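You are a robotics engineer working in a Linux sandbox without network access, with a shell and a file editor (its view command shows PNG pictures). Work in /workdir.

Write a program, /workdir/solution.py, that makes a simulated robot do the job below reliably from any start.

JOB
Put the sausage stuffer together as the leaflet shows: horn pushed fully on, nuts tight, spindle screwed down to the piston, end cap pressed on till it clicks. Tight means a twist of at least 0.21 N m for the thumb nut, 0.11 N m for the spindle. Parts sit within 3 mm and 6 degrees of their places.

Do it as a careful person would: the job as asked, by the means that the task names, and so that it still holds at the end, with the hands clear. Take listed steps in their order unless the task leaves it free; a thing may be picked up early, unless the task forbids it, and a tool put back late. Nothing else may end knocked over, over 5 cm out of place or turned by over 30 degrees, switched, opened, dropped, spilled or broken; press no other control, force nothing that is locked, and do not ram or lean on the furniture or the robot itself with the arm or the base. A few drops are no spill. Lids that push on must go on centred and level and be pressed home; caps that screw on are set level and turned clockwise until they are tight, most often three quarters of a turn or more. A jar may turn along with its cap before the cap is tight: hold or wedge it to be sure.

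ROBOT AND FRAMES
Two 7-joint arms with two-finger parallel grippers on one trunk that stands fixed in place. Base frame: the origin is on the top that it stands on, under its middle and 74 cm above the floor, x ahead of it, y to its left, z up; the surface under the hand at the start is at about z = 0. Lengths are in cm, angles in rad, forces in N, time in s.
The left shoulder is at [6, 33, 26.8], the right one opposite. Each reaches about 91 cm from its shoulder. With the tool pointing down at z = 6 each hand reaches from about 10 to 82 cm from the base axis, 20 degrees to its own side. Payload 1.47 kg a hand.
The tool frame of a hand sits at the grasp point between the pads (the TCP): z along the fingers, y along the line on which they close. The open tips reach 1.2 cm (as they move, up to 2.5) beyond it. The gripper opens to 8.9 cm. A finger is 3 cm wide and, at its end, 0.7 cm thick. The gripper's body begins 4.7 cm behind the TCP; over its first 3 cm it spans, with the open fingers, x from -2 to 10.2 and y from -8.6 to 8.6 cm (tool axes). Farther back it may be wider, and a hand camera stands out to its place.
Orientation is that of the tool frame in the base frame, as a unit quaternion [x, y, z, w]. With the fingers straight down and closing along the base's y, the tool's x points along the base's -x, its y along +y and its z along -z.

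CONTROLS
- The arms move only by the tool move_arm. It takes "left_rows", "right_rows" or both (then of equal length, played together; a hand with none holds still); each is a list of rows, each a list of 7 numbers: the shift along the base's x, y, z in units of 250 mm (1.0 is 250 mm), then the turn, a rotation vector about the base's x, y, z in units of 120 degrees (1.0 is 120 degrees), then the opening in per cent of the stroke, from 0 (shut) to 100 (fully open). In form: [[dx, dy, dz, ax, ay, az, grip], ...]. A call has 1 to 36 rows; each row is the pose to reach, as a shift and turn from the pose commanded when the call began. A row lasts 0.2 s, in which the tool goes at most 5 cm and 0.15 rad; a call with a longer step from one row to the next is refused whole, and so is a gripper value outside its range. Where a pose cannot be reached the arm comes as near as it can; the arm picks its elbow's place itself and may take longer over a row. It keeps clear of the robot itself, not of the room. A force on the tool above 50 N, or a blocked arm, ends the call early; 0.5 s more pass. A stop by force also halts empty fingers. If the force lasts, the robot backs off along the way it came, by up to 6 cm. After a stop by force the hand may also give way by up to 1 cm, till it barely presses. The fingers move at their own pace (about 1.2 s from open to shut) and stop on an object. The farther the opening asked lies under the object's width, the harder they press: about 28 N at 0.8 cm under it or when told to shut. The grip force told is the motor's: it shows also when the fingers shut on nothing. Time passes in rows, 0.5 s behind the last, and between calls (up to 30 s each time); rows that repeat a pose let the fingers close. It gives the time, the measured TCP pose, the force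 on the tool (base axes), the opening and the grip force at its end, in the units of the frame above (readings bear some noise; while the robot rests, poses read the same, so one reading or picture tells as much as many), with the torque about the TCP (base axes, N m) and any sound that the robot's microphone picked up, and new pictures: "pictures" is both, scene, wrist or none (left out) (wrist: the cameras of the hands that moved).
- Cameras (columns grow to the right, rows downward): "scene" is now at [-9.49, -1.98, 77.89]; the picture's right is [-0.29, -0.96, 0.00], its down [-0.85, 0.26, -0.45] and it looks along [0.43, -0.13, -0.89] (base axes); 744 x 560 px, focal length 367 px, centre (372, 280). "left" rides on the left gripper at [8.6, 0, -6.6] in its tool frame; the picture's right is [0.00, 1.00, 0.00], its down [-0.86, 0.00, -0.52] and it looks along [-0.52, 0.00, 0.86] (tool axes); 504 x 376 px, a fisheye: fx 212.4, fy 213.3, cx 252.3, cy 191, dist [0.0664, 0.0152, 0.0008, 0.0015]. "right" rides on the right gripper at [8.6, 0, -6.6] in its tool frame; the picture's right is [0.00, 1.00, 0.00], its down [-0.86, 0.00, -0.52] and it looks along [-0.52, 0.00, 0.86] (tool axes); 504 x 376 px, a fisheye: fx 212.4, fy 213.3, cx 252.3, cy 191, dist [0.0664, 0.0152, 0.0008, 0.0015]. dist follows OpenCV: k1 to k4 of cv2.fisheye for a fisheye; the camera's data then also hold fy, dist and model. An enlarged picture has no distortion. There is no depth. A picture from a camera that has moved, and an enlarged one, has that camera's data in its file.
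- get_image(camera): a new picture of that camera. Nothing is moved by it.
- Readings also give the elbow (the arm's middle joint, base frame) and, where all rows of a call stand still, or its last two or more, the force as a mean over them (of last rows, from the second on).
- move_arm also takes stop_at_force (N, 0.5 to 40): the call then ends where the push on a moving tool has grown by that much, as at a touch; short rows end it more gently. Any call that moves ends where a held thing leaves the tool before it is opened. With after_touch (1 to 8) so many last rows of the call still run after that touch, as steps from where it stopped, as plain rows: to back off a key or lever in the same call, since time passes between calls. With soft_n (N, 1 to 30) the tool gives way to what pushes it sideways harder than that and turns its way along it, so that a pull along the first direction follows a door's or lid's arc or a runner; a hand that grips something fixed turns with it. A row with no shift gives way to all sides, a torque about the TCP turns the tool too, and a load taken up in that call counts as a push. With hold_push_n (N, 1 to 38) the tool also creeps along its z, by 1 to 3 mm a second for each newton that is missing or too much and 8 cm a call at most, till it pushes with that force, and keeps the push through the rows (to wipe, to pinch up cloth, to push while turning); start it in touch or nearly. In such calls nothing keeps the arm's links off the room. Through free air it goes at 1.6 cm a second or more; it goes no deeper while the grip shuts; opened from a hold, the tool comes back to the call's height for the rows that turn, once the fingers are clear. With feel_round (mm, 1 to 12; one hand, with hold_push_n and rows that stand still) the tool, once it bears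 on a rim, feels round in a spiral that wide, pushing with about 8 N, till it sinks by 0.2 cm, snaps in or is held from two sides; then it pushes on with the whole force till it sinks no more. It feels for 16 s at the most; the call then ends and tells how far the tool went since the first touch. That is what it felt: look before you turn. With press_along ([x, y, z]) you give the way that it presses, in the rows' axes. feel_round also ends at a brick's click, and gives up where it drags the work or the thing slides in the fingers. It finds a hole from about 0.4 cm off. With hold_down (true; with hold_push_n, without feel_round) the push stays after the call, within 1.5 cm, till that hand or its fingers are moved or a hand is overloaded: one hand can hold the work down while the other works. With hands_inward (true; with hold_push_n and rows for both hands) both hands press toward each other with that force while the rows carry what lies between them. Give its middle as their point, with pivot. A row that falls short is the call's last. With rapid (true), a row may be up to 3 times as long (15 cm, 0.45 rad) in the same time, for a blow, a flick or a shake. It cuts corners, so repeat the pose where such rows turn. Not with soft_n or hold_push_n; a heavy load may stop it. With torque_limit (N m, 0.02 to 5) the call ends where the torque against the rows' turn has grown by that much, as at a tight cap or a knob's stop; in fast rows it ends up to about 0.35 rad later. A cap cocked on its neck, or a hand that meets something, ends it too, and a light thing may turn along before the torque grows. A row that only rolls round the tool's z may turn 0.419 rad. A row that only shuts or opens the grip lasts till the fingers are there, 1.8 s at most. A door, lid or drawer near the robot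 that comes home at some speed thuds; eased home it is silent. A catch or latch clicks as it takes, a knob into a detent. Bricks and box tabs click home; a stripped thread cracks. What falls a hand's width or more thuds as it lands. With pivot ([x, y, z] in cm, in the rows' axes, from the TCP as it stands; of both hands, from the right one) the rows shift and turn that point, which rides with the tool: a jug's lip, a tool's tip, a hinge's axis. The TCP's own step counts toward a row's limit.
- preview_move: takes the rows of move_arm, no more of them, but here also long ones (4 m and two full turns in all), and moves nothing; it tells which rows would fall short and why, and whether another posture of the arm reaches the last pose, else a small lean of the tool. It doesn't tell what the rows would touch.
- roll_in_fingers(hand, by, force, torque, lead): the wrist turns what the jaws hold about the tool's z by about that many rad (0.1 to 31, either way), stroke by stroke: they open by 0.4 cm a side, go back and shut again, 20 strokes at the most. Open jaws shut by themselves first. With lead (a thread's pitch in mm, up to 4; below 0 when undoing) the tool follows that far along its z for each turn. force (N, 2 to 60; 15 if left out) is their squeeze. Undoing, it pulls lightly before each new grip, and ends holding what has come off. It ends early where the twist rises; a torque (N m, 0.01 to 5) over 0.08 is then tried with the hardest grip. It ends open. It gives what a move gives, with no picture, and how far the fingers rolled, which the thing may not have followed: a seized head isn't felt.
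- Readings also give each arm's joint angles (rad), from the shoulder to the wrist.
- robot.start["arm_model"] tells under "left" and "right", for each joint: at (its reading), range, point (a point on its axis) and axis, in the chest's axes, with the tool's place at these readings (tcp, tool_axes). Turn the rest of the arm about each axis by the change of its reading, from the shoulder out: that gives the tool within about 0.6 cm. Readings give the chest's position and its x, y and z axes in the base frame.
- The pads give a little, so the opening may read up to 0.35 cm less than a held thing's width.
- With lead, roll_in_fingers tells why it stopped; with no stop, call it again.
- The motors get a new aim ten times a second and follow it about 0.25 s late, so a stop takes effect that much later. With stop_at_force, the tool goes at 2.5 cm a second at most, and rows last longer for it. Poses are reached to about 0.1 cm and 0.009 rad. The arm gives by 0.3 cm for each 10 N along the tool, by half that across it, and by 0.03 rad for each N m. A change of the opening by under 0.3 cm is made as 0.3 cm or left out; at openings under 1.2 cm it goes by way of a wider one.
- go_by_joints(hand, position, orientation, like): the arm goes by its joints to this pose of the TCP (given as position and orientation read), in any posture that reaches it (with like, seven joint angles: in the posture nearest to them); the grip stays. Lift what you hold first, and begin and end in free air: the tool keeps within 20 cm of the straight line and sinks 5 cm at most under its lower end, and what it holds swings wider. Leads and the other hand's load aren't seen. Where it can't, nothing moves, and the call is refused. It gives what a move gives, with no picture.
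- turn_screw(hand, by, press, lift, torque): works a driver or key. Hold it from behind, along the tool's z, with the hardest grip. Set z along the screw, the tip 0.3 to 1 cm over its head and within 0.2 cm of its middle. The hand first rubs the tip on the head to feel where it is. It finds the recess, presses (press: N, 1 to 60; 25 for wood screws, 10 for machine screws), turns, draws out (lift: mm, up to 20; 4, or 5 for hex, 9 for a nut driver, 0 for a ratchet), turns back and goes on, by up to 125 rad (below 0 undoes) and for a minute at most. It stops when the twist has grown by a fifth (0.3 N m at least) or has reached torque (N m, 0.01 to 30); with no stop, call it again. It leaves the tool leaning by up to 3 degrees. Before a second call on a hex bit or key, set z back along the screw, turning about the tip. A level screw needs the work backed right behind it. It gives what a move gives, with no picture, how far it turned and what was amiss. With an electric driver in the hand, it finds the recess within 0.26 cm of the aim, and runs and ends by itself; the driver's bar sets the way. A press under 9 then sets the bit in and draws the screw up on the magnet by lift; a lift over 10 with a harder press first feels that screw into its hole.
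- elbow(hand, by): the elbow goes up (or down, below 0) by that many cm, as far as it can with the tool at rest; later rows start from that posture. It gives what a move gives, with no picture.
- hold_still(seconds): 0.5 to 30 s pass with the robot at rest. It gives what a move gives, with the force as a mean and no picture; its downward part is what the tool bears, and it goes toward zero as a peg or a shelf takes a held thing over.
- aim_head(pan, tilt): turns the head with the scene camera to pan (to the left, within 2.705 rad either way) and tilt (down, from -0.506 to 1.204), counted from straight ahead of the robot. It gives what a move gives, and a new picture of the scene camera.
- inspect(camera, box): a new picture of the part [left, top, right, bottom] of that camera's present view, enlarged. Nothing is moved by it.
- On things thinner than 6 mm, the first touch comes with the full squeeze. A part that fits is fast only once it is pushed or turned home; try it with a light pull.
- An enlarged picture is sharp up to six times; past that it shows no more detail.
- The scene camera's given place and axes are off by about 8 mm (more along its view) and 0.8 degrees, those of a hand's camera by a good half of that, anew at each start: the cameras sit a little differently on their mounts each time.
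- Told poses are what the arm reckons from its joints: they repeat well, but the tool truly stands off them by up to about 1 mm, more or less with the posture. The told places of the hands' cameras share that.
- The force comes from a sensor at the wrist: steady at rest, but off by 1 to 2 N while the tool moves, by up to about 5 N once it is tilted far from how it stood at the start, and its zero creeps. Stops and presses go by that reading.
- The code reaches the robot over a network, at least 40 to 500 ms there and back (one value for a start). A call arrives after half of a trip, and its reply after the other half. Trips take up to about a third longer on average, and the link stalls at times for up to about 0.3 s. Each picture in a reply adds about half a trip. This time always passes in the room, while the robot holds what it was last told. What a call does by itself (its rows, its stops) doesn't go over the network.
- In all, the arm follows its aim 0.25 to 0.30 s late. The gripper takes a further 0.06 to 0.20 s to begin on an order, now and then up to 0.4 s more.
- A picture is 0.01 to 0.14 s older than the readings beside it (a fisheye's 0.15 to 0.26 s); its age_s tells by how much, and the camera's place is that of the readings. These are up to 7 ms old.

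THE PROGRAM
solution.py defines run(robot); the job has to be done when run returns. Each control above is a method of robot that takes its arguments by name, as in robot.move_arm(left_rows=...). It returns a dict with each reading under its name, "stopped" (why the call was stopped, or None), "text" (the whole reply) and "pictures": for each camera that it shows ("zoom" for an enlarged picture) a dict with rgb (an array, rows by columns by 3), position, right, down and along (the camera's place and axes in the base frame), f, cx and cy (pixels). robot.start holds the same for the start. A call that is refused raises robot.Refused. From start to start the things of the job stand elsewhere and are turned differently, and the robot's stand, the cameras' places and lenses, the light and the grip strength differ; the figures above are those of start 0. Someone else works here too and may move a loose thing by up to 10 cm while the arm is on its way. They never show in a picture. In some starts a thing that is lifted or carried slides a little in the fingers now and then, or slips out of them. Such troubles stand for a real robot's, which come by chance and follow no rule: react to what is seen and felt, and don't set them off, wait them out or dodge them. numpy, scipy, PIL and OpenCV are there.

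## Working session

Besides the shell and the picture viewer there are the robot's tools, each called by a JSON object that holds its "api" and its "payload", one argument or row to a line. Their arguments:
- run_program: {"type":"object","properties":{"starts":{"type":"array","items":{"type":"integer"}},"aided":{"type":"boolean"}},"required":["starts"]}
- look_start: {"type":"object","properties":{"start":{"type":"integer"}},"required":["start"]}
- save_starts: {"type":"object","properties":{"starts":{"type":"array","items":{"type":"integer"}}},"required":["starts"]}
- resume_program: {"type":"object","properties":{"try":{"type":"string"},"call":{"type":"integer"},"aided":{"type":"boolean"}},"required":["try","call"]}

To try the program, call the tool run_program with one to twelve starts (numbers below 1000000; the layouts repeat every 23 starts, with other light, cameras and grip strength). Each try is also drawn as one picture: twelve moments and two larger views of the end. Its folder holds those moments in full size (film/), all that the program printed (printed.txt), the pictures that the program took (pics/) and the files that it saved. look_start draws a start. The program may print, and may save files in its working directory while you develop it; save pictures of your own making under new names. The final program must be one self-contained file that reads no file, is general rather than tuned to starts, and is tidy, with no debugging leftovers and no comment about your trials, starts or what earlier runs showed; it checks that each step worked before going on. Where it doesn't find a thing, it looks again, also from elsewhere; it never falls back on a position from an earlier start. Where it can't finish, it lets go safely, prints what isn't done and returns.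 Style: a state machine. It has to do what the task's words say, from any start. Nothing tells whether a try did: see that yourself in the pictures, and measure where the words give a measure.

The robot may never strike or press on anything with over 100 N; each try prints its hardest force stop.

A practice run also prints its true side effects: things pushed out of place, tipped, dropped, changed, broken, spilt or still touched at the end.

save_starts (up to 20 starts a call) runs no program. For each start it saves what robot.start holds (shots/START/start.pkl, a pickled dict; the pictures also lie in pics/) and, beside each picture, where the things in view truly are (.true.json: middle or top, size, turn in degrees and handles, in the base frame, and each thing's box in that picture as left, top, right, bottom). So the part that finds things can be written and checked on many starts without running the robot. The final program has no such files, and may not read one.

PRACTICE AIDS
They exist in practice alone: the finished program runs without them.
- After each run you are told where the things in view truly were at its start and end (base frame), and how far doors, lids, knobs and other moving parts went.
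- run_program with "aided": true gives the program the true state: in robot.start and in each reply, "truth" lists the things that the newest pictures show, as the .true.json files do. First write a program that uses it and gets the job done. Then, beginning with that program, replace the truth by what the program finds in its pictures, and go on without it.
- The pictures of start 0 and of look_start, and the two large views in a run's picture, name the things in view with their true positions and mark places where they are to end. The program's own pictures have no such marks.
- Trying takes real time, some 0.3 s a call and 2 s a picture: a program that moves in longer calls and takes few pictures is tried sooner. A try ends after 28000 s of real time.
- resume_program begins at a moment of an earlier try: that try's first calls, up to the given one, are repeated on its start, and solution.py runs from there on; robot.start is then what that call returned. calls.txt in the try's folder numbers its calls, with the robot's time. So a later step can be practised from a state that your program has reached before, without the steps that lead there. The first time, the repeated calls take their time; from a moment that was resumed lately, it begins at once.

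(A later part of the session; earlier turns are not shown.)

```bash
cd /workdir && cat src/e_arm.py
```

```text
# ---------------------------------------------------------------------- arms

class Trouble(Exception):
    """A step did not go as planned."""


SWIVELS = vec(0.0, -0.35, 0.35, -0.7, 0.7, -1.1, 1.1)
PARKS = (-0.9, 2.0), (-0.4, 1.0), (-0.1, 0.7)       # lean of the upper arm, bend of the elbow
BENDS = vec([1, 0, 0, 0, 0, 0, 0], [0, 0.6, 0, 0, 0, -0.6, 0], [0, 0, 0, 0.6, 0, -0.6, 0], [-0.7, 0, 0.7, 0, 0, 0, 0],
            [0, 0, 0, 0, 0, 0, 1])      # changes of posture that keep the hand about upright
MAST = [drum(4.2, 0, 62), drum(6.0, 0, 2), box((-16, 2), (-8, 8), (62, 90))]
CRUISE = 13.0
TABLE_TOP = box((-150, 150), (-150, 150), (-10, 0))
UNDER_CRUISE = box((-150, 150), (-150, 150), (-10, CRUISE - 2.5))
LEAST_SAFETY = 0.5
FINEST = 38.0       # pixels to the centimetre; finer pictures show knurls and bevels that the outlines leave out


class Arm:
    """Readings, clearance and motion of one arm. A safety is a clearance in units of the one that is wanted."""

    def __init__(self, cell, name):
        start = cell.robot.start
        self.cell, self.name = cell, name
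        self.chain = Chain(start["arm_model"][name], np.array(start["chest position"]), 1 if name == "right" else -1)
        self.read(start)
        self.grip = self.opening
        self.load = np.zeros((0, 4))
        self.lens = start["pictures"][name]
        self.eye = self.tool.inverse() @ Picture(self.lens).told
        self.mount = np.zeros(6)

    def read(self, reply):
        def get(key):
            return np.array(reply[f"{self.name}_{key}"])
        self.tool = Pose(get("position"), Rotation.from_quat(get("orientation")).as_matrix())
        self.q, self.force = get("joint angles"), get("ft_force")
        self.opening, self.squeeze = float(get("opening")), float(get("grip_force"))

    @property
    def other(self):
        return self.cell.arms["left" if self.name == "right" else "right"]

    @property
    def camera(self):
        return (self.tool @ self.eye).nudged(self.mount)

    def in_tool(self):
        return np.concatenate([gripper_balls(self.opening), self.load])

    def body(self, q=None):
        return joined(self.chain.balls(self.q[None] if q is None else q, self.in_tool()))

    def swept(self, postures, opening):
        """The room that the arm takes in all of these postures."""
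        centres, radii = joined(self.chain.balls(postures, gripper_balls(opening)))
        return centres.reshape(1, -1, 3), np.tile(radii, len(centres))

    def column(self):
        """The part of the arm that no posture moves aside."""
        centres, radii = self.body()
        return np.r_[centres[0, :5], self.chain.points[1:2]][None], np.r_[radii[:5], 5.7]

    def safety(self, q, in_tool, things, other, margin):
        """How safe each posture is in each of six respects; the hand wants `margin` from the things."""
        near, middle, hand = self.chain.balls(q, in_tool)
        centres, radii = joined([(near[0][:, 5:], near[1][5:]), middle, hand])
        upper_arm, forearm = (middle[0][:, :2], middle[1][:2]), (middle[0][:, -2:], middle[1][-2:])
        return np.stack([
            (gap_between(hand, joined([near, upper_arm])) - 1.6) / 1.6,
            gap_between(forearm, near) / 1.0,
            (gap_between((centres, radii), other) - 1.6) / 1.6,
            (self.cell.room.distance(centres) - radii).min(1) / 2.0,
            (things.distance(hand[0]) - hand[1]).min(1) / margin,
            (self.chain.slack(q) - 0.01) / 0.08], 1)

    def rate(self, ways, opening, solids, spin=False, beside=None):
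        """For each way (a few tool poses in a row) its cost and its best postures; no way through costs inf.
        With `spin`, the hand also has to be free to roll all round at the last pose; `beside` is the room that
        the other arm takes meanwhile."""
        leaning = np.array([tool_lean(way[-1]) for way in ways])
        keys = np.array([np.r_[way[0].p, way[-1].p, way[-1].R.ravel()] for way in ways]).round(3) + 0.0
        _, first, same = np.unique(keys, axis=0, return_index=True, return_inverse=True)
        ways, same = [ways[i] for i in first], same.ravel()

        def stacked(k):
            return (np.repeat([way[k].p for way in ways], len(SWIVELS), 0),
                    np.repeat([way[k].R for way in ways], len(SWIVELS), 0))

        q, found = self.chain.postures(*stacked(0), np.tile(SWIVELS, len(ways)))
        postures = [q]
        for k in range(1, len(ways[0])):
            q, reached = self.chain.solve(q, *stacked(k), rounds=7)
            postures.append(q)
            found &= reached
        rolled = [np.c_[q[:, :6], np.full(len(q), roll)] for roll in np.linspace(-2.9, 2.9, 12)] if spin else []
        surroundings = gripper_balls(opening), Solids(solids), beside or self.other.column(), 0.8
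        safety = np.where(found & np.repeat(leaning[first] < 1.0, len(SWIVELS)), 1.5, 0.0)
        for q in postures[::-1] + rolled:
            alive = safety >= LEAST_SAFETY
            if alive.any():
                safety[alive] = np.minimum(safety[alive], self.safety(q[alive], *surroundings).min(1))
        cost = 10 * (1.5 - safety) + np.abs(postures[0][:, 2]) + 0.2 * np.abs(postures[0] - self.q).sum(1)
        cost = np.where(safety >= LEAST_SAFETY, cost, np.inf).reshape(len(ways), -1)
        best = cost.argmin(1) + np.arange(len(ways)) * len(SWIVELS)
        return cost.min(1)[same] + 6 * leaning, np.stack(postures, 1)[best][same]

    def parks(self):
        """Postures that hold the hand high over the arm's own foot."""
        return np.array([[azimuth, lean, 0, bend, 0, 2.0, self.q[6].clip(-2.8, 2.8)]
                         for azimuth in np.linspace(-2.8, 2.8, 17) for lean, bend in PARKS])

    def route(self, goal, solids):
        """A list of postures that leads to the goal, high over the table and clear of everything. Two trees of
        paths grow from the ends toward random postures, ever farther from the straight way, until they meet."""
        centres, radii = self.other.body()
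        surroundings = self.in_tool(), Solids(solids + [UNDER_CRUISE]), (centres, radii + 1.5), 2.5
        ends = np.array([self.q, goal])
        at_ends = self.safety(ends, *surroundings)

        def reach(a, b, wanted):
            way = np.linspace(a, b, 2 + int(np.abs(b - a).max() / 0.03))
            near_ends = at_ends - 0.15 + 0.7 * np.abs(way[:, None] - ends).max(2, keepdims=True)
            blocked = np.flatnonzero(np.any(self.safety(way, *surroundings) < np.minimum(near_ends.min(1), wanted), 1))
            return way[max(blocked[0] - 4, 0)] if len(blocked) else b

        dice, trees = np.random.default_rng(self.cell.calls), ([[ends[0]]], [[ends[1]]])
        for attempt in range(900):
            wanted, spread = np.interp(attempt, (300, 900), (1.0, 0.6)), min(attempt / 100, 0.8)
            shares = dice.uniform(-0.3, 1.3, 3).clip(0, 1)[[0, 1, 1, 1, 1, 1, 2]]
            target = ends[0] + shares * (ends[1] - ends[0]) + spread * dice.normal(size=5) @ BENDS if attempt else goal
            for tree in trees[::-1 if attempt % 2 else 1]:
                path = min(tree, key=lambda path: np.linalg.norm((path[-1] - target)[:6]))
                target = reach(path[-1], target, wanted)
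                tree.append(path + [target])
            if trees[0][-1][-1] is trees[1][-1][-1]:
                path, route = trees[0][-1] + trees[1][-1][-2::-1], [0]
                while route[-1] < len(path) - 1:
                    route.append(next((k for k in range(len(path) - 1, route[-1] + 1, -1)
                                       if reach(path[route[-1]], path[k], wanted) is path[k]), route[-1] + 1))
                return [path[k] for k in route]
        raise Trouble(f"the {self.name} arm finds no clear route")

    def follow(self, route, leg):
        """Goes through a route in legs short enough to be taken as they are planned. Tells whether it got to the
        end."""
        for a, b in zip(route, route[1:]):
            change = np.abs(b - a)
            legs = int(np.ceil(max(change[:6].max(), change[6] / 3) / leg)) if change.max() > 2e-3 else 0
            for q in np.linspace(a, b, legs + 1)[1:]:
                stopped = self.glide(q) if len(self.load) else None
                if not stopped and (not len(self.load) or np.abs(q - self.q).max() > 0.1):
                    tool = self.chain.pose(q)
                    try:
                        stopped = self.cell.call("go_by_joints", hand=self.name, like=q.tolist(), position=tool.p.tolist(),
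                                                 orientation=Rotation.from_matrix(tool.R).as_quat().tolist())["stopped"]
                    except Trouble:
                        return False
                if stopped:
                    raise Trouble(f"the {self.name} arm was {stopped}")
                if np.ptp(self.chain.forward(np.array([q, self.q]))[0], axis=0).max() > 5:
                    return False
        return True

    def glide(self, goal):
        """Carries at a gentle pace along the way that the tool takes to a posture. Tells why it stopped, if it did."""
        _, _, p, R = self.chain.forward(np.linspace(self.q, goal, 21))
        turns = turn_of(R[1:] @ R[:-1].transpose(0, 2, 1))
        rows = 20 * max(np.linalg.norm(np.diff(p, axis=0), axis=1).max() / 2.0, np.linalg.norm(turns, axis=1).max() / 0.12)
        _, _, p, R = self.chain.forward(np.linspace(self.q, goal, 2 + min(int(rows), 35)))
        return self.play(p[1:] - p[0], turn_of(R[1:] @ R[0].T))["stopped"]

    def go(self, goal, solids):
        legs = (0.5, 0.4, 0.3) if len(self.load) else (0.8, 0.5, 0.3)
        if not any(self.follow(self.route(goal, solids), leg) for leg in legs):
            raise Trouble(f"the {self.name} arm doesn't keep to its route")

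    def park(self, solids, other_postures=None):
        """Parks where the arm hides little of the table, or leaves room for these postures of the other arm."""
        q = self.parks()
        ways = np.linspace(self.q, q, 9)[2:].reshape(-1, 7)
        safety = self.safety(ways, self.in_tool(), Solids(solids), self.other.column(), 2.5).min(1).reshape(-1, len(q))
        body = self.body(q)
        cost = 0.3 * np.abs(q - self.q).sum(1) + 10 * np.maximum(1.5 - safety[-1], 0) + 4 * (safety.min(0) < 1)
        if other_postures is None:
            cost += 20 * screened(self.cell.head, self.cell.spots, body).mean(1)
        else:
            needed = self.other.swept(other_postures, STROKE)
            cost += 3 * np.maximum(6 - gap_between((body[0][:, 5:], body[1][5:]), needed), 0)
        for goal in q[np.argsort(cost)[:3]]:
            try:
                if np.abs(goal - self.q).max() > 0.1:
                    self.go(goal, solids)
                return
            except Trouble as trouble:
                print(trouble)
        raise Trouble(f"the {self.name} arm cannot get out of the way")

    def play(self, shifts, turns, **options):
        grips = np.full(len(shifts), np.clip(100 * self.grip / STROKE, 0, 100))
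        rows = np.c_[shifts / 25, turns / (2 * PI / 3), grips].tolist()
        return self.cell.call("move_arm", **{f"{self.name}_rows": rows}, **options)

    def move(self, tool, step=3.0, rest=0, **options):
        """Goes straight to a pose, `step` cm a row, and stays there for `rest` rows."""
        shift, spin = tool.p - self.tool.p, turn_of(tool.R @ self.tool.R.T)
        count = min(int(np.ceil(max(1, np.linalg.norm(shift) / step, np.linalg.norm(spin) / 0.12))), 36 - rest)
        shares = np.minimum(np.arange(1, count + rest + 1) / count, 1)[:, None]
        return self.play(shares * shift, shares * spin, **options)

    def settle_at(self, tool, step=2.0):
        """Goes to a pose as exactly as the arm can."""
        for _ in range(3):
            stopped = self.move(tool, step, rest=1, stop_at_force=8)["stopped"]
            miss = np.abs(self.tool.p - tool.p).max()
            if stopped or miss < 0.045:
                break
        if stopped or miss > 0.2:
            raise Trouble(f"the {self.name} hand is {miss:.1f} cm off its aim: {stopped}")

    def rise(self):
        """Takes the hand, and what it holds, straight up to the cruising height."""
        height = lowest(self.tool, self.in_tool())
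        if height < 30:
            self.move(self.tool.shifted(max(CRUISE - height, 5.0) * UP), rest=1)

    def drive(self, way, force, depth, stay=False):
        """Pushes this way in small steps that give way to the sides, up to a force or a depth, and eases off again
        unless it is to stay. Gives the force reached."""
        start, unloaded, asked = self.tool.p, self.force, np.zeros(3)
        for _ in range(80):
            push = (unloaded - self.force) @ way
            aside = self.force - unloaded + push * way
            if push > force or (self.tool.p - start) @ way > depth:
                break
            step = 0.12 * way * (np.linalg.norm(aside) < 4) + 0.015 * aside
            self.move(self.tool.shifted(step), rest=1)
            asked += step
        if not stay:
            self.move(self.tool.shifted(self.tool.p - start - asked), 0.4, rest=1)
        return push

        self.grip = opening
        self.move(self.tool)

    def look(self, points):
        """An enlarged picture of the hand's camera that takes in these points."""
        pixels = lens_pixels(self.lens, self.camera.inverse() @ points)
        size = np.array(self.lens["rgb"].shape[1::-1])
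        low = np.clip(pixels.min(0) - 2, 0, size - 12)
        high = np.clip(pixels.max(0) + 2, low + 12, size)
        zoom = self.cell.zoom(self.name, low, high)
        distance = np.median(np.linalg.norm(points - self.camera.p, axis=1))
        return Picture(resized(zoom, min(1.0, FINEST * distance / zoom["f"])), self.mount)

    def screens(self):
        return placed(self.tool, gripper_screens(self.opening))


class Cell:
    """The robot with its two arms, and the table and walls around it."""

    def __init__(self, robot):
        self.robot, self.calls, self.heard = robot, 0, ""
        self.arms = {name: Arm(self, name) for name in HANDS}
        self.head = np.array(robot.start["pictures"]["scene"]["position"])
        self.table = self.room = self.counter = self.spots = self.patches = None

    def call(self, control, **arguments):
        self.calls += 1
        try:
            reply = getattr(self.robot, control)(**arguments)
        except self.robot.Refused as refusal:
            raise Trouble(f"{control} was refused: {refusal}") from refusal
        self.heard += str(reply.get("heard", ""))
        if control != "inspect":
            for arm in self.arms.values():
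                arm.read(reply)
        return reply

    def zoom(self, camera, low, high):
        return self.call("inspect", camera=camera, box=[int(v) for v in (*low, *high)])["pictures"]["zoom"]

    def rest(self):
        """Lets the arms and the pictures catch up."""
        self.call("hold_still", seconds=0.5)

    def set_table(self, table):
        """Walls stand at the table's back and right, a counter with things on it at its left."""
        depth, width = TABLE_HALF
        self.table = table
        self.room = Solids(MAST + placed(table, [box((depth, 200), (-200, 200), (0, 300)),
                                                 box((-200, 200), (-200, -width - 1.5), (0, 300))]))
        self.counter = placed(table, [box((-depth, depth), (width + 3, 200), (0, 26))])
        spots = table @ level_grid(np.arange(3 - depth, depth, 3.0), np.arange(3 - width, width, 3.0)).reshape(-1, 3)
        feet = [arm.chain.foot for arm in self.arms.values()] + [vec(0, 0, 0)]
        self.spots = spots[(spots[:, 0] > -3) & np.all([np.linalg.norm(spots - foot, axis=1) > 7 for foot in feet], 0)]
        ticks = np.arange(-1.25, 1.5, 0.5)
        self.patches = self.spots[:, None] + level_grid(ticks, ticks).reshape(-1, 3) @ table.R.T

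    def body(self):
        """Spheres that fill out those parts of the robot that can hide the table."""
        mast = np.arange(0, 25, 3.0)[:, None] * UP
        return joined([arm.body() for arm in self.arms.values()] + [(mast[None], np.full(len(mast), 2.6))])
```

```bash
cd /workdir && cat src/f_scene.py
```

```text
# --------------------------------------------------------------------- scene

FOUND = 0.48        # least product of the shares of a thing's outline and colours that a picture has to bear out


def find_table(picture):
    """The pose of the table top: the rectangle of its size that covers the most wood."""
    ahead = picture.project(level_grid(np.arange(8.0, 42), np.arange(-30.0, 30)))
    wood = np.median(tint(sample(picture.smooth, ahead)), (0, 1))
    is_wood = (np.linalg.norm(tint(picture.smooth) - wood, axis=2) < 0.15).astype(np.float32)
    grid, best = level_grid(np.arange(-100.0, 130), np.arange(-130.0, 130)), (0.4, None)
    for yaw in np.radians(np.arange(-80, 81)):
        points = Pose.flat(0, 0, 0, yaw) @ grid
        pixels = picture.project(points)
        cover = cv2.blur(sample(is_wood, pixels) * picture.inside(pixels),
                         tuple(int(2 * half) for half in TABLE_HALF[::-1]), borderType=cv2.BORDER_CONSTANT)
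        if cover.max() > best[0]:
            best = cover.max(), Pose.flat(*points.reshape(-1, 3)[cover.argmax()], yaw)
    if best[1] is None:
        raise Trouble("the table doesn't show")
    return best[1]


class Scene:
    """Where the things are, as far as that is known, and the search for those that aren't."""

    def __init__(self, cell):
        self.cell = cell
        self.poses = {}
        self.rides_on = {"horn": "rest", "spindle": "rest"}
        self.lost = {name: None for name in SHAPES if name not in self.rides_on}    # with their last poses
        self.tumbled = set()    # parts that don't stand as they were put
        self.held = None        # the name of the part that a hand has
        self.anchored = False   # whether a hand's camera has measured the base
        self.skew = Pose()      # what corrects the head camera's told pose
        self.doubt = None       # for each of the cell's spots, how much it is worth a closer look
        self.looks = 0          # since a thing was last lost

    def solids(self, *skip):
        return [solid for name, pose in self.poses.items() if name not in skip and name != self.held
                for solid in placed(pose, SHAPES[name].solids)]

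    def carrier(self, name):
        return self.rides_on.get(name, name)

    def known_solids(self):
        return self.solids(*(name for name in self.poses if self.carrier(name) in self.lost))

    def forget(self, name):
        """A thing isn't where it should be; it is most likely near there."""
        name = self.carrier(name)
        self.lost[name], self.looks = self.poses[name], 0
        self.move(name, self.poses[name].shifted(-self.poses[name].p * UP))
        self.doubt = 1e-6 + self.nearness(self.poses[name].p, 8)

    def nearness(self, place, radius):
        return 1 / (1 + (np.linalg.norm(self.cell.spots - place, axis=-1) / radius) ** 6)

    def move(self, name, pose):
        """Sets a thing's pose; what it stands on and what stands on that go along."""
        change = pose @ self.poses[name].inverse()
        for other in self.poses:
            if self.carrier(other) == self.carrier(name):
                self.poses[other] = change @ self.poses[other]

    def lift(self, name):
        self.rides_on.pop(name, None)
        self.tumbled.discard(name)

    def mount(self, name, pose):
        self.poses[name], self.rides_on[name] = pose, "base"

    def anchor(self, base):
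        """Takes the base's exact pose. The head can then be set right by it, and the leaflet be measured anew."""
        self.move("base", base)
        self.anchored, self.doubt = True, None
        self.lost["leaflet"] = None

    def free_spots(self, name):
        """Spots on the table, near the base, with room for a part and the hand round it."""
        cell = self.cell
        spots, size = cell.spots, np.linalg.norm(SHAPES[name].bounds()[:, :2], axis=1).max()
        room = np.minimum(Solids(self.solids(name)).distance(spots + UP), cell.room.distance(spots) - 10) - size
        edge = np.min(TABLE_HALF - np.abs(cell.table.inverse() @ spots)[:, :2], 1) - size
        reach = np.array([np.linalg.norm(spots - arm.chain.foot, axis=1) for arm in cell.arms.values()])
        awkward = np.maximum(7 - room, 0) + np.maximum(np.abs(reach - 44) - 19, 0).sum(0)
        cost = np.linalg.norm(spots - self.poses["base"].p, axis=1) + 5 * awkward
        cost[(room < 2.5) | (edge < 4)] = np.inf
        return spots[np.argsort(cost)[:12]]

    # ---- finding things in a picture

    def members(self, name):
        """A thing and those that stand on it, each with its pose in the thing's frame."""
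        riders = [other for other, carrier in self.rides_on.items() if carrier == name]
        if name == "rest":
            return {name: Pose(), **{other: ON_REST[other] for other in riders}}
        return {name: Pose(), **{other: self.poses[name].inverse() @ self.poses[other] for other in riders}}

    def figure(self, name):
        members = self.members(name)
        return Group([(SHAPES[other], pose) for other, pose in members.items()]) if len(members) > 1 else SHAPES[name]

    def guises(self, name):
        """The shapes in which a lost thing may show."""
        fallen = FALLS.get(name, []) if self.lost[name] else []
        return fallen if name == "horn" else [self.figure(name)] + fallen

    def floor(self, spots):
        """The spots, lifted onto the plate of the base or of the rest where they lie on it."""
        for name, half, top in (("base", (7.7, 9.2), PLATE_TOP), ("rest", (5.7, 4.7), 0.8)):
            if name not in self.lost:
                on_plate = np.all(np.abs(self.poses[name].inverse() @ spots)[:, :2] < half, 1)
                spots = spots + top * on_plate[:, None] * UP
        return spots

    def refuted(self, name, pose):
        """Whether a hand has just missed the thing in this very pose."""
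        last = self.lost[name]
        return last is not None and np.linalg.norm(pose.p - last.p) < 1 and pose.R[:, 2] @ last.R[:, 2] > 0.95

    def hidden(self, picture, points, screens, margin):
        """Which points the robot or the known things hide from a camera."""
        centres, radii = self.cell.body()
        far = np.linalg.norm(centres[0] - picture.camera.p, axis=1) > radii + 12
        return (~picture.inside(picture.project(points))
                | screened(picture.camera.p, points, (centres[:, far], radii[far] + margin))[0]
                | covered(picture, points, self.known_solids() + screens, margin))

    def detect(self, picture, maps, patches, names, screens=(), close=False):
        """Looks for those of these things that are lost, on these patches of the table. Only a `close` look can
        find a thing where a hand has just missed it."""
        screens, before = list(screens), len(self.lost)
        level, sighted = self.floor(patches.reshape(-1, 3)), []
        level = level[~self.hidden(picture, level + 0.5 * UP, screens, -1.0)]
        for name in [name for name in names if name in self.lost]:
            others = self.known_solids() + screens
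            for shape in self.guises(name):
                for pose, support in sightings(picture, maps, shape, level, others):
                    score = support * colour_match(picture, maps, shape, pose, others)
                    refuted = self.refuted(name, pose @ shape.lies)
                    if score > FOUND and (close or not refuted):
                        sighted.append((score - 0.02 * shape.lies.tilt - 0.3 * refuted, name, shape, pose, support))
        for _, name, shape, pose, support in sorted(sighted, key=lambda one: -one[0]):
            others = self.known_solids()
            if (name in self.lost and Solids(others).distance(Solids(placed(pose, shape.solids)).centre).min() > 0.1
                    and support * colour_match(picture, maps, shape, pose, others + screens) > FOUND):
                self.poses.update({other: pose @ shape.lies @ own for other, own in self.members(name).items()})
                self.tumbled = (self.tumbled | {name}) if isinstance(shape, Fallen) else self.tumbled - {name}
                del self.lost[name]
        if len(self.lost) < before and self.lost.keys() & set(names):
            self.detect(picture, maps, patches, names, screens, close)

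    # ---- the head's search

    def overview(self):
        """The head's view of the whole table, pieced together from enlarged pictures."""
        whole = self.cell.call("aim_head", pan=0.0, tilt=1.2)["pictures"]["scene"]
        picture, zoom = Picture(whole), 3
        pixels = picture.project(np.concatenate([self.cell.spots, self.cell.spots + 12 * UP]))
        low, high = np.maximum(pixels.min(0) - 10, 0).astype(int), np.minimum(pixels.max(0) + 10, picture.size).astype(int)
        tile = (picture.size / zoom).astype(int)
        rgb = cv2.resize(picture.rgb[low[1]:high[1], low[0]:high[0]], None, fx=zoom, fy=zoom)
        centre = (picture.centre + 0.5 - low) * zoom
        for corner in product(*(np.linspace(a, max(a, b - side), int(np.ceil((b - a) / (side - 4))))
                                for a, b, side in zip(low, high, tile))):
            corner = np.minimum(corner, picture.size - tile).astype(int)
            part = Picture(self.cell.zoom("scene", corner, corner + tile))
            scale = zoom * picture.f / part.f
            cv2.warpAffine(part.rgb, np.c_[scale * np.eye(2), centre - 0.5 - scale * part.centre], rgb.shape[1::-1], rgb,
                           borderMode=cv2.BORDER_TRANSPARENT)
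        return Picture({**whole, "rgb": rgb, "f": zoom * whole["f"], "cx": centre[0], "cy": centre[1]})

    def clear_view(self):
        cell = self.cell
        if cell.table is None:
            whole = cell.call("aim_head", pan=0.0, tilt=1.2)["pictures"]["scene"]
            cell.head = np.array(whole["position"])
            cell.set_table(find_table(Picture(whole)))
        unknown = [] if "leaflet" in self.poses else [box((-150, 150), (-150, 150), (0, 24))]
        for arm in cell.arms.values():
            arm.park(self.solids() + cell.counter + unknown)

    def set_head_right(self, picture):
        """Corrects the head camera's pose so that the bare base shows where it is, and measures the table anew."""
        base = self.poses["base"]
        seen = search(picture, BASE, [base @ Pose.flat(0, 0, 0, yaw) for yaw in (0, -0.02, 0.02, -0.04, 0.04)], 4.0)[0]
        seen, support = fit(BASE, seen, [picture], (1, 1, 1.2, 0.012, 0.012, 0.03), reaches=WIDE)
        if support > FOUND:
            self.skew = base @ seen.inverse() @ self.skew
            picture.camera = self.skew @ picture.told
            table = search(picture, TABLE, [self.cell.table @ Pose.flat(0, 0, 0, k / 100) for k in range(-4, 5)], 6.0)[0]
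            self.cell.set_table(fit(TABLE, table, [picture], (1, 1, 0, 0, 0, 0.01), reaches=WIDE)[0])

    def survey(self, picture):
        """Looks for the lost things in the head's picture, and notes where a hand should look for those left."""
        cell = self.cell
        picture.camera = self.skew @ picture.told
        maps = colour_maps(picture, cell.spots)
        self.detect(picture, maps, cell.patches, ["base"])
        if "base" not in self.lost and "base" not in self.rides_on.values():
            self.set_head_right(picture)
        self.detect(picture, maps, cell.patches, ["leaflet"])
        if self.anchored:
            self.detect(picture, maps, cell.patches, SHAPES)
            hidden = self.hidden(picture, cell.patches.reshape(-1, 3), [], 1.0).reshape(len(cell.spots), -1)
            strange = (coloured(picture, maps, "wood", cell.patches) < 0.3) & ~hidden
            free = Solids(self.known_solids()).distance(cell.spots) > 1.5
            likely = free * self.nearness(self.poses["base"].p, 50)
            likely += sum(30 * self.nearness(last.p * vec(1, 1, 0), 12) for last in self.lost.values() if last)
            self.doubt = (1e-6 + likely) * (0.03 + hidden.mean(1) + 20 * np.minimum(strange.mean(1), 0.3))

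    # ---- a hand's search

    def most_doubtful(self):
        """The middle of the patch of table that is most worth a closer look."""
        spots = self.cell.spots
        nearness = self.nearness(spots[:, None], 9)
        weights = self.doubt * nearness[(nearness @ self.doubt).argmax()]
        return weights @ spots / weights.sum()

    def examine(self, picture, screens):
        """Looks for the lost things in a hand's picture."""
        cell = self.cell
        pixels = picture.project(cell.spots)
        patches = cell.patches[picture.inside(pixels)]
        if len(patches):
            self.detect(picture, colour_maps(picture, patches[:, ::7].reshape(-1, 3)), patches, SHAPES, screens, close=True)
        shown = ~self.hidden(picture, cell.spots, screens, 1.0) & picture.inside(pixels, 60)
        self.doubt *= np.where(shown, 0.1, 1.0)
```

```bash
cd /workdir && sed -n 1,330p src/g_job.py
```

```text
# ----------------------------------------------------------------------- job

SEEN = 0.4          # least share of an outline that a picture has to bear out
SEATED = 0.2
TRIES = 10
LOOKS = 22


class Job:
    """The state machine. Each state is a method that returns the next state, or raises Trouble."""

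    def __init__(self, robot):
        self.cell = Cell(robot)
        self.scene = Scene(self.cell)
        self.todo = list(STEPS)
        self.calibrated = []
        self.arm = None
        self.grip = STEPS[0].grip
        self.grasp = None       # the tool's pose in the part's frame
        self.direct = False     # whether that grasp can put the part on
        self.held = None        # the part's pose in the tool frame while the hand has it
        self.source = None      # where it was taken from
        self.seat = None        # where the part is to end
        self.engaged = False    # whether the part is on its partner
        self.bracing = False    # whether the other hand is on the barrel
        self.failed = []        # hands and postures in which taking the part went wrong
        self.troubles = self.relays = 0

    def run(self, state=None):
        state = state or self.survey
        while state:
            try:
                state = state()
            except Trouble as trouble:
                print(f"{self.step.name if self.todo else 'the end'}: {trouble}")
                self.troubles += 1
                state = self.recover if self.troubles < TRIES else self.give_up

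    @property
    def step(self):
        return self.todo[0]

    @property
    def back(self):
        return self.seat.R @ self.step.back

    def obstacles(self, *skip):
        return self.scene.solids(*skip) + self.cell.counter

    # ---- looking with a hand's camera

    def screens(self, *skip):
        screens = self.scene.solids(*skip) + self.arm.screens() + (self.arm.other.screens() if self.bracing else [])
        if self.held and self.step.name not in skip:
            screens += placed(self.arm.tool @ self.held, self.step.shape.solids)
        return screens

    def see(self, shape, poses, skip, spread, radius, axes=LEVEL):
        """Looks for a shape near these poses; gives where it is and how well the picture bears that out."""
        screens, eye = self.screens(*skip), self.arm.camera.p
        points = poses[0] @ shape.outline(poses[0].inverse() @ eye)[0]
        points = points[~hidden(points, eye, screens + placed(poses[0], shape.solids))]
        if len(points) < 6:
            return poses[0], 0.0
        margins = np.r_[0.5 * np.eye(3), (radius + 0.3) * axes]
        picture = self.arm.look((points[:, None] + np.r_[margins, -margins]).reshape(-1, 3))
        results = []
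        for pose in poses:
            found, support = fit(shape, search(picture, shape, [pose], radius, screens, axes)[0], [picture], spread, screens)
            shown = len(visible_outline(picture, shape, found, screens)[0])
            results.append((found, support * min(1.0, 1.3 * shown / len(points))))
        return max(results, key=lambda result: result[1])

    def see_lying(self, radius):
        """Measures where the part lies; it is lost if it doesn't show within `radius` of where it was."""
        step = self.step
        pose = self.scene.poses[step.name]
        fallen = step.name in self.scene.tumbled
        turning = bool(step.shape.period) or pose.tilt > 0.2
        turns = radius * vec(0, -0.03, 0.03, -0.06, 0.06, -0.09, 0.09) if turning else (0,)
        found, support = self.see(Group([(step.shape, Pose(R=pose.R))]), [Pose.flat(*pose.p, yaw) for yaw in turns],
                                  [step.name], (0.5, 0.5, *vec(0.05, 0.05, 0.05) * fallen, 0.1 * turning), radius)
        if support < SEEN + 0.1:
            self.scene.forget(step.name)
            raise Trouble("it isn't where it was")
        self.scene.move(step.name, found @ Pose(R=pose.R))

    def see_load(self):
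        """Finds how the part sits in the fingers; it may have slid or swung there."""
        arm, step = self.arm, self.step
        self.check_grip()
        pads = Pose((0, 0, finger_reach(self.grip.width) - 0.4))
        shape = Group([(step.shape, pads.inverse() @ self.held)])
        found, support = self.see(shape, [arm.tool @ pads], [step.name], (0.2, 0.1, 0.02, step.wobble, 0.03, 0.03),
                                  0.15, arm.tool.R.T[2:])
        if support < SEEN + 0.2:
            poses = [arm.tool @ pads @ Pose(R=turn(vec(roll, swing, 0)))
                     for swing in (0, -0.1, 0.1, -0.2, 0.2, -0.3, 0.3) for roll in {0, *np.round((-step.wobble, step.wobble), 1)}]
            slid = self.see(shape, poses, [step.name], (0.3, 0.1, 0.3, step.wobble, 0.1, 0.03), 1.5, arm.tool.R.T[::2])
            if slid[1] > support + 0.15:
                found, support = slid
        if support < SEEN:
            raise Trouble("it doesn't show in the fingers")
        self.hold(arm.tool.inverse() @ found @ pads.inverse() @ self.held)

    def partners(self):
        """The partners' edges round the place where the part goes on, and that place."""
        step = self.step
        mouth = self.seat.shifted(step.entry * self.back)
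        radius = 14 if step.standoff > 10 else np.abs(step.shape.bounds()).max(0)[:2].min() + 6
        return Group([(SHAPES[name], mouth.inverse() @ self.scene.poses[name]) for name in step.partners], radius), mouth

    def see_seat(self, radius=0.5):
        """Measures the partners anew; tells whether they show."""
        shape, mouth = self.partners()
        found, support = self.see(shape, [mouth], self.step.partners, (0.3, 0.3, 0.02, 0, 0, 0.02), radius)
        if support >= SEEN:
            change = found @ mouth.inverse()
            self.seat = change @ self.seat
            for name in self.step.partners:
                self.scene.poses[name] = change @ self.scene.poses[name]
        return support >= SEEN

    def see_on_seat(self, short, radius):
        """How far short of its seat the part shows, looked for within `radius` of `short`; None if it doesn't show."""
        step = self.step
        twist, rocking = step.play / 5 + step.hangs.tilt / 4, step.hangs.tilt / 3
        spread = np.r_[np.maximum(0.5 * np.abs(step.back), 0.05 + step.play), rocking, rocking, twist]

        def look():
            poses = [self.seat.shifted(short * self.back) @ Pose.flat(0, 0, 0, yaw) @ step.hangs
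                     for yaw in {0, 0.7 * twist, -0.7 * twist}]
            return self.see(step.shape, poses, [step.name], spread, radius, UP[None] if step.back[2] else LEVEL)

        found, support = look()
        if support < SEEN + 0.25:
            self.scene.poses[step.name] = self.seat.shifted(short * self.back)
            before = self.seat, dict(self.scene.poses)
            again = look() if self.see_seat(0.8) else (found, support)
            if again[1] > support + 0.1:        # the base has been dragged a little
                found, support = again
            else:
                self.seat, self.scene.poses = before
        if support < SEEN:
            return None
        self.scene.poses[step.name] = found
        return (found.p - (self.seat @ step.hangs).p) @ self.back

    def viewpoint(self):
        """The tool's pose near the seat in which the held part hides the least of its partners."""
        step, (shape, mouth) = self.step, self.partners()

        def shown(tool):
            eye = (tool @ self.arm.eye).nudged(self.arm.mount).p
            screens = (self.scene.solids(step.name) + placed(tool, gripper_screens(step.grip.width))
                       + placed(tool @ self.held, step.shape.solids))
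            return np.sum(~hidden(mouth @ shape.outline(mouth.inverse() @ eye)[0], eye, screens))

        return max((self.aim(short, step.aside) for short in np.linspace(step.standoff, step.entry + 1, 6)), key=shown)

    # ---- the hand and its load

    def hold(self, held):
        step = self.step
        self.held, self.scene.held = held, step.name
        low, high = step.shape.bounds()[[0, -1]]
        lattice = np.array(list(product(*np.linspace(low, high, 3).T)))
        self.arm.load = np.c_[held @ lattice, np.full(len(lattice), 0.3)]
        self.scene.poses[step.name] = self.arm.tool @ held

    def holds(self):
        return abs(self.arm.opening - self.grip.width) < 0.45 and self.arm.squeeze > 5

    def check_grip(self):
        if not self.holds():
            raise Trouble(f"the fingers don't hold it (they are {self.arm.opening:.1f} cm apart)")

    def let_go(self):
        self.held = self.scene.held = None
        self.arm.load = np.zeros((0, 4))
        self.arm.set_grip(self.grip.loose)

    def unbrace(self):
        if self.bracing:
            helper = self.arm.other
            helper.move(helper.tool.shifted(1.5 * UP))
            helper.move(helper.tool @ Pose((0, 0, -7)), rest=1)
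            self.bracing = False

    def aim(self, short, aside=0.0):
        """The tool's pose that has the held part this far short of its seat."""
        return self.seat.shifted(short * self.back) @ Pose((0, aside, 0)) @ self.held.inverse()

    def short(self):
        return ((self.arm.tool @ self.held).p - self.seat.p) @ self.back

    # ---- planning

    def rate_taking(self, arm, grip, tools):
        """For each tool pose the cost of taking the part there, and its postures."""
        obstacles = self.obstacles(self.step.name)
        cost, postures = arm.rate([[tool.shifted(CRUISE * UP), tool.shifted(1.2 * UP)] for tool in tools],
                                  grip.gape, obstacles)
        balls = np.r_[gripper_balls(grip.gape), gripper_balls(grip.width)]
        gaps = Solids(obstacles + [TABLE_TOP]).distance(np.array([tool @ balls[:, :3] for tool in tools])) - balls[:, 3]
        return np.where(gaps.min(1) > 0.05, cost + grip.penalty, np.inf), postures

    def rate_putting(self, arm, grasps):
        """For each grasp the cost of the best way round to put the part on, its postures and that seat."""
        step = self.step
        seats = [self.scene.poses[step.partners[0]] @ Pose(step.seat) @ alike for alike in step.alike]
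        back = seats[0].R @ step.back
        lift = max(CRUISE - seats[0].p[2] - step.standoff * back[2] - step.shape.bounds()[0, 2], 0)
        stages = (step.aside, step.standoff * back + lift * UP), (step.aside, step.standoff * back), (0, 1.2 * UP)
        cost, postures = arm.rate([[(seat @ Pose((0, aside, 0)) @ grasp).shifted(shift) for aside, shift in stages]
                                   for grasp in grasps for seat in seats],
                                  step.grip.loose, self.obstacles(step.name), spin=step.pitch > 0)
        best = cost.reshape(len(grasps), -1).argmin(1)
        rows = np.arange(len(grasps)) * len(seats) + best
        return cost[rows], postures[rows], [seats[i] for i in best]

    def rate_bracing(self, arm, postures):
        """The other hand's cheapest way to hold the barrel while `arm` is in these postures."""
        step = self.step
        tools = [self.scene.poses["barrel"] @ brace for brace in BRACES]
        cost, holds = arm.other.rate([[tool @ Pose((0, 0, -back)) for back in (8, 4, 0)] for tool in tools],
                                     0, self.obstacles("barrel", step.name),
                                     beside=arm.swept(postures, step.grip.loose))
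        return cost.min(), holds[cost.argmin()], tools[cost.argmin()]

    def rate_mounting(self, arm, grasps):
        """For each grasp the cost of putting the part on, the other hand's help included, and its postures."""
        cost, postures, _ = self.rate_putting(arm, grasps)
        if self.step.braced:
            for i in np.flatnonzero(np.isfinite(cost)):
                cost[i] += max(self.rate_bracing(arm, postures[i])[0] - 2, 0)
        return cost, postures

    def rate_lying(self, poses):
        """For each of these poses on the table, the cost of taking the part from there to its seat."""
        grip, best = self.step.grip, np.full(len(poses), 40.0)
        grasps = grip.grasps(self.step.leans)
        for arm in self.cell.arms.values():
            cost = self.rate_mounting(arm, grasps)[0]
            for i in np.argsort(cost)[:min(3, np.isfinite(cost).sum())]:
                best = np.minimum(best, cost[i] + self.rate_taking(arm, grip, [pose @ grasps[i] for pose in poses])[0])
        return best

    def laying(self, grip, grasp):
        """The part's pose in which this grasp lets it go on the table, and how far that is tipped from lying flat."""
        step, balls = self.step, gripper_balls(grip.loose)
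        balls[:, 3] += 0.8 * (balls[:, 2] < -1)
        lies = min((Pose(R=turn(step.lies)) @ alike for alike in step.alike), key=lambda lies: tool_lean(lies @ grasp))
        axis = unit(np.cross(UP, (lies @ grasp).R[:, 2]))
        for tipped in np.arange(0, PI, 0.05):
            pose = step.shape.resting(turn(tipped * axis) @ lies.R)
            sunk = max(-lowest(pose @ grasp, balls), 0)
            if sunk < 0.7 and tool_lean(pose @ grasp) < 0.96:
                break
        return pose.shifted(sunk * UP), tipped

    def choose(self, direct):
        """The cheapest way to take the part: its cost, hand, grip, grasp and postures; `direct`: it also puts it on."""
        step, best = self.step, (np.inf,)
        spare = RESCUES.get(step.name, ()) if self.scene.poses[step.name].tilt > 1 else step.spare
        for arm, grip in product(self.cell.arms.values(), (step.grip, *(() if direct else spare))):
            plain = grip.grasps(step.leans if direct else grip.leans)
            grasps = [alike @ grasp for grasp, alike in product(plain, step.alike)]
            cost, postures = self.rate_taking(arm, grip, [self.scene.poses[step.name] @ grasp for grasp in grasps])
            if not direct:
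                cost += np.repeat([20 * self.laying(grip, grasp)[1] for grasp in plain], len(step.alike))
            elif np.isfinite(cost.min()):
                more, then = (np.repeat(rated, len(step.alike), 0) for rated in self.rate_mounting(arm, plain))
                cost, postures = cost + more, np.concatenate([postures, then], 1)
            for name, posture in self.failed:
                cost += (name == arm.name) * (1 + 4 * (np.abs(postures[:, 0] - posture).max(1) < 0.4))
            if cost.min() < best[0]:
                best = cost.min(), arm, grip, grasps[cost.argmin()], postures[cost.argmin()]
        return best

    def travel(self, postures, *skip):
        """Parks the other arm clear of these postures and goes to the first of them."""
        self.arm.other.park(self.obstacles(*skip), postures)
        self.arm.go(postures[0], self.obstacles(*skip))

    # ---- states

    def survey(self):
        """Looks over the whole table with the head."""
        scene = self.scene
        scene.looks += 1
        scene.clear_view()
        scene.survey(scene.overview())
        if len(self.calibrated) == 2:
            return self.seek
        if scene.lost.keys() & {"base", "leaflet"}:
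            raise Trouble("the base and the leaflet don't both show")
        return self.calibrate

    def seek(self):
        """Goes on looking, by turns with the hands and the head, as long as something is lost."""
        scene = self.scene
        if scene.lost and scene.looks < LOOKS:
            return self.survey if scene.looks % 8 == 1 or scene.doubt is None else self.hunt
        if scene.lost.keys() & {"base", scene.carrier(self.step.name)}:
            print("Not found: " + ", ".join(scene.lost))
            return self.give_up
        return self.carry if self.held else self.approach

    def hunt(self):
        """Takes a free hand's camera over the most doubtful patch of the table."""
        scene, target = self.scene, self.scene.most_doubtful()
        scene.looks += 1
        scene.doubt *= 1 - 0.6 * scene.nearness(target, 9)
        offsets = [vec(0, 0, 0)] + [out * heading(angle) for out in (7, 13) for angle in ALL_ROUND[::3]]
        tools = [tool_down(target + offset + height * UP, yaw) @ Pose((-4, 0, 0))
                 for offset in offsets for yaw in ALL_ROUND[::4] for height in (26, 34)]
        views = []
        for arm in self.cell.arms.values():
            if not len(arm.load):
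                cost, postures = arm.rate([[tool] for tool in tools], STROKE, self.obstacles())
                cost += [0.4 * np.linalg.norm(tool @ vec(4, 0, 26) - target) + 0.5 * np.linalg.norm(
                    lens_pixels(arm.lens, (tool @ arm.eye).inverse() @ target[None]) - (252, 120)) / 20 for tool in tools]
                views.append((cost.min(), arm, postures[cost.argmin()]))
        cost, arm, postures = min(views, key=lambda view: view[0])
        if np.isfinite(cost):
            arm.set_grip(STROKE)
            arm.other.park(self.obstacles(), postures)
```

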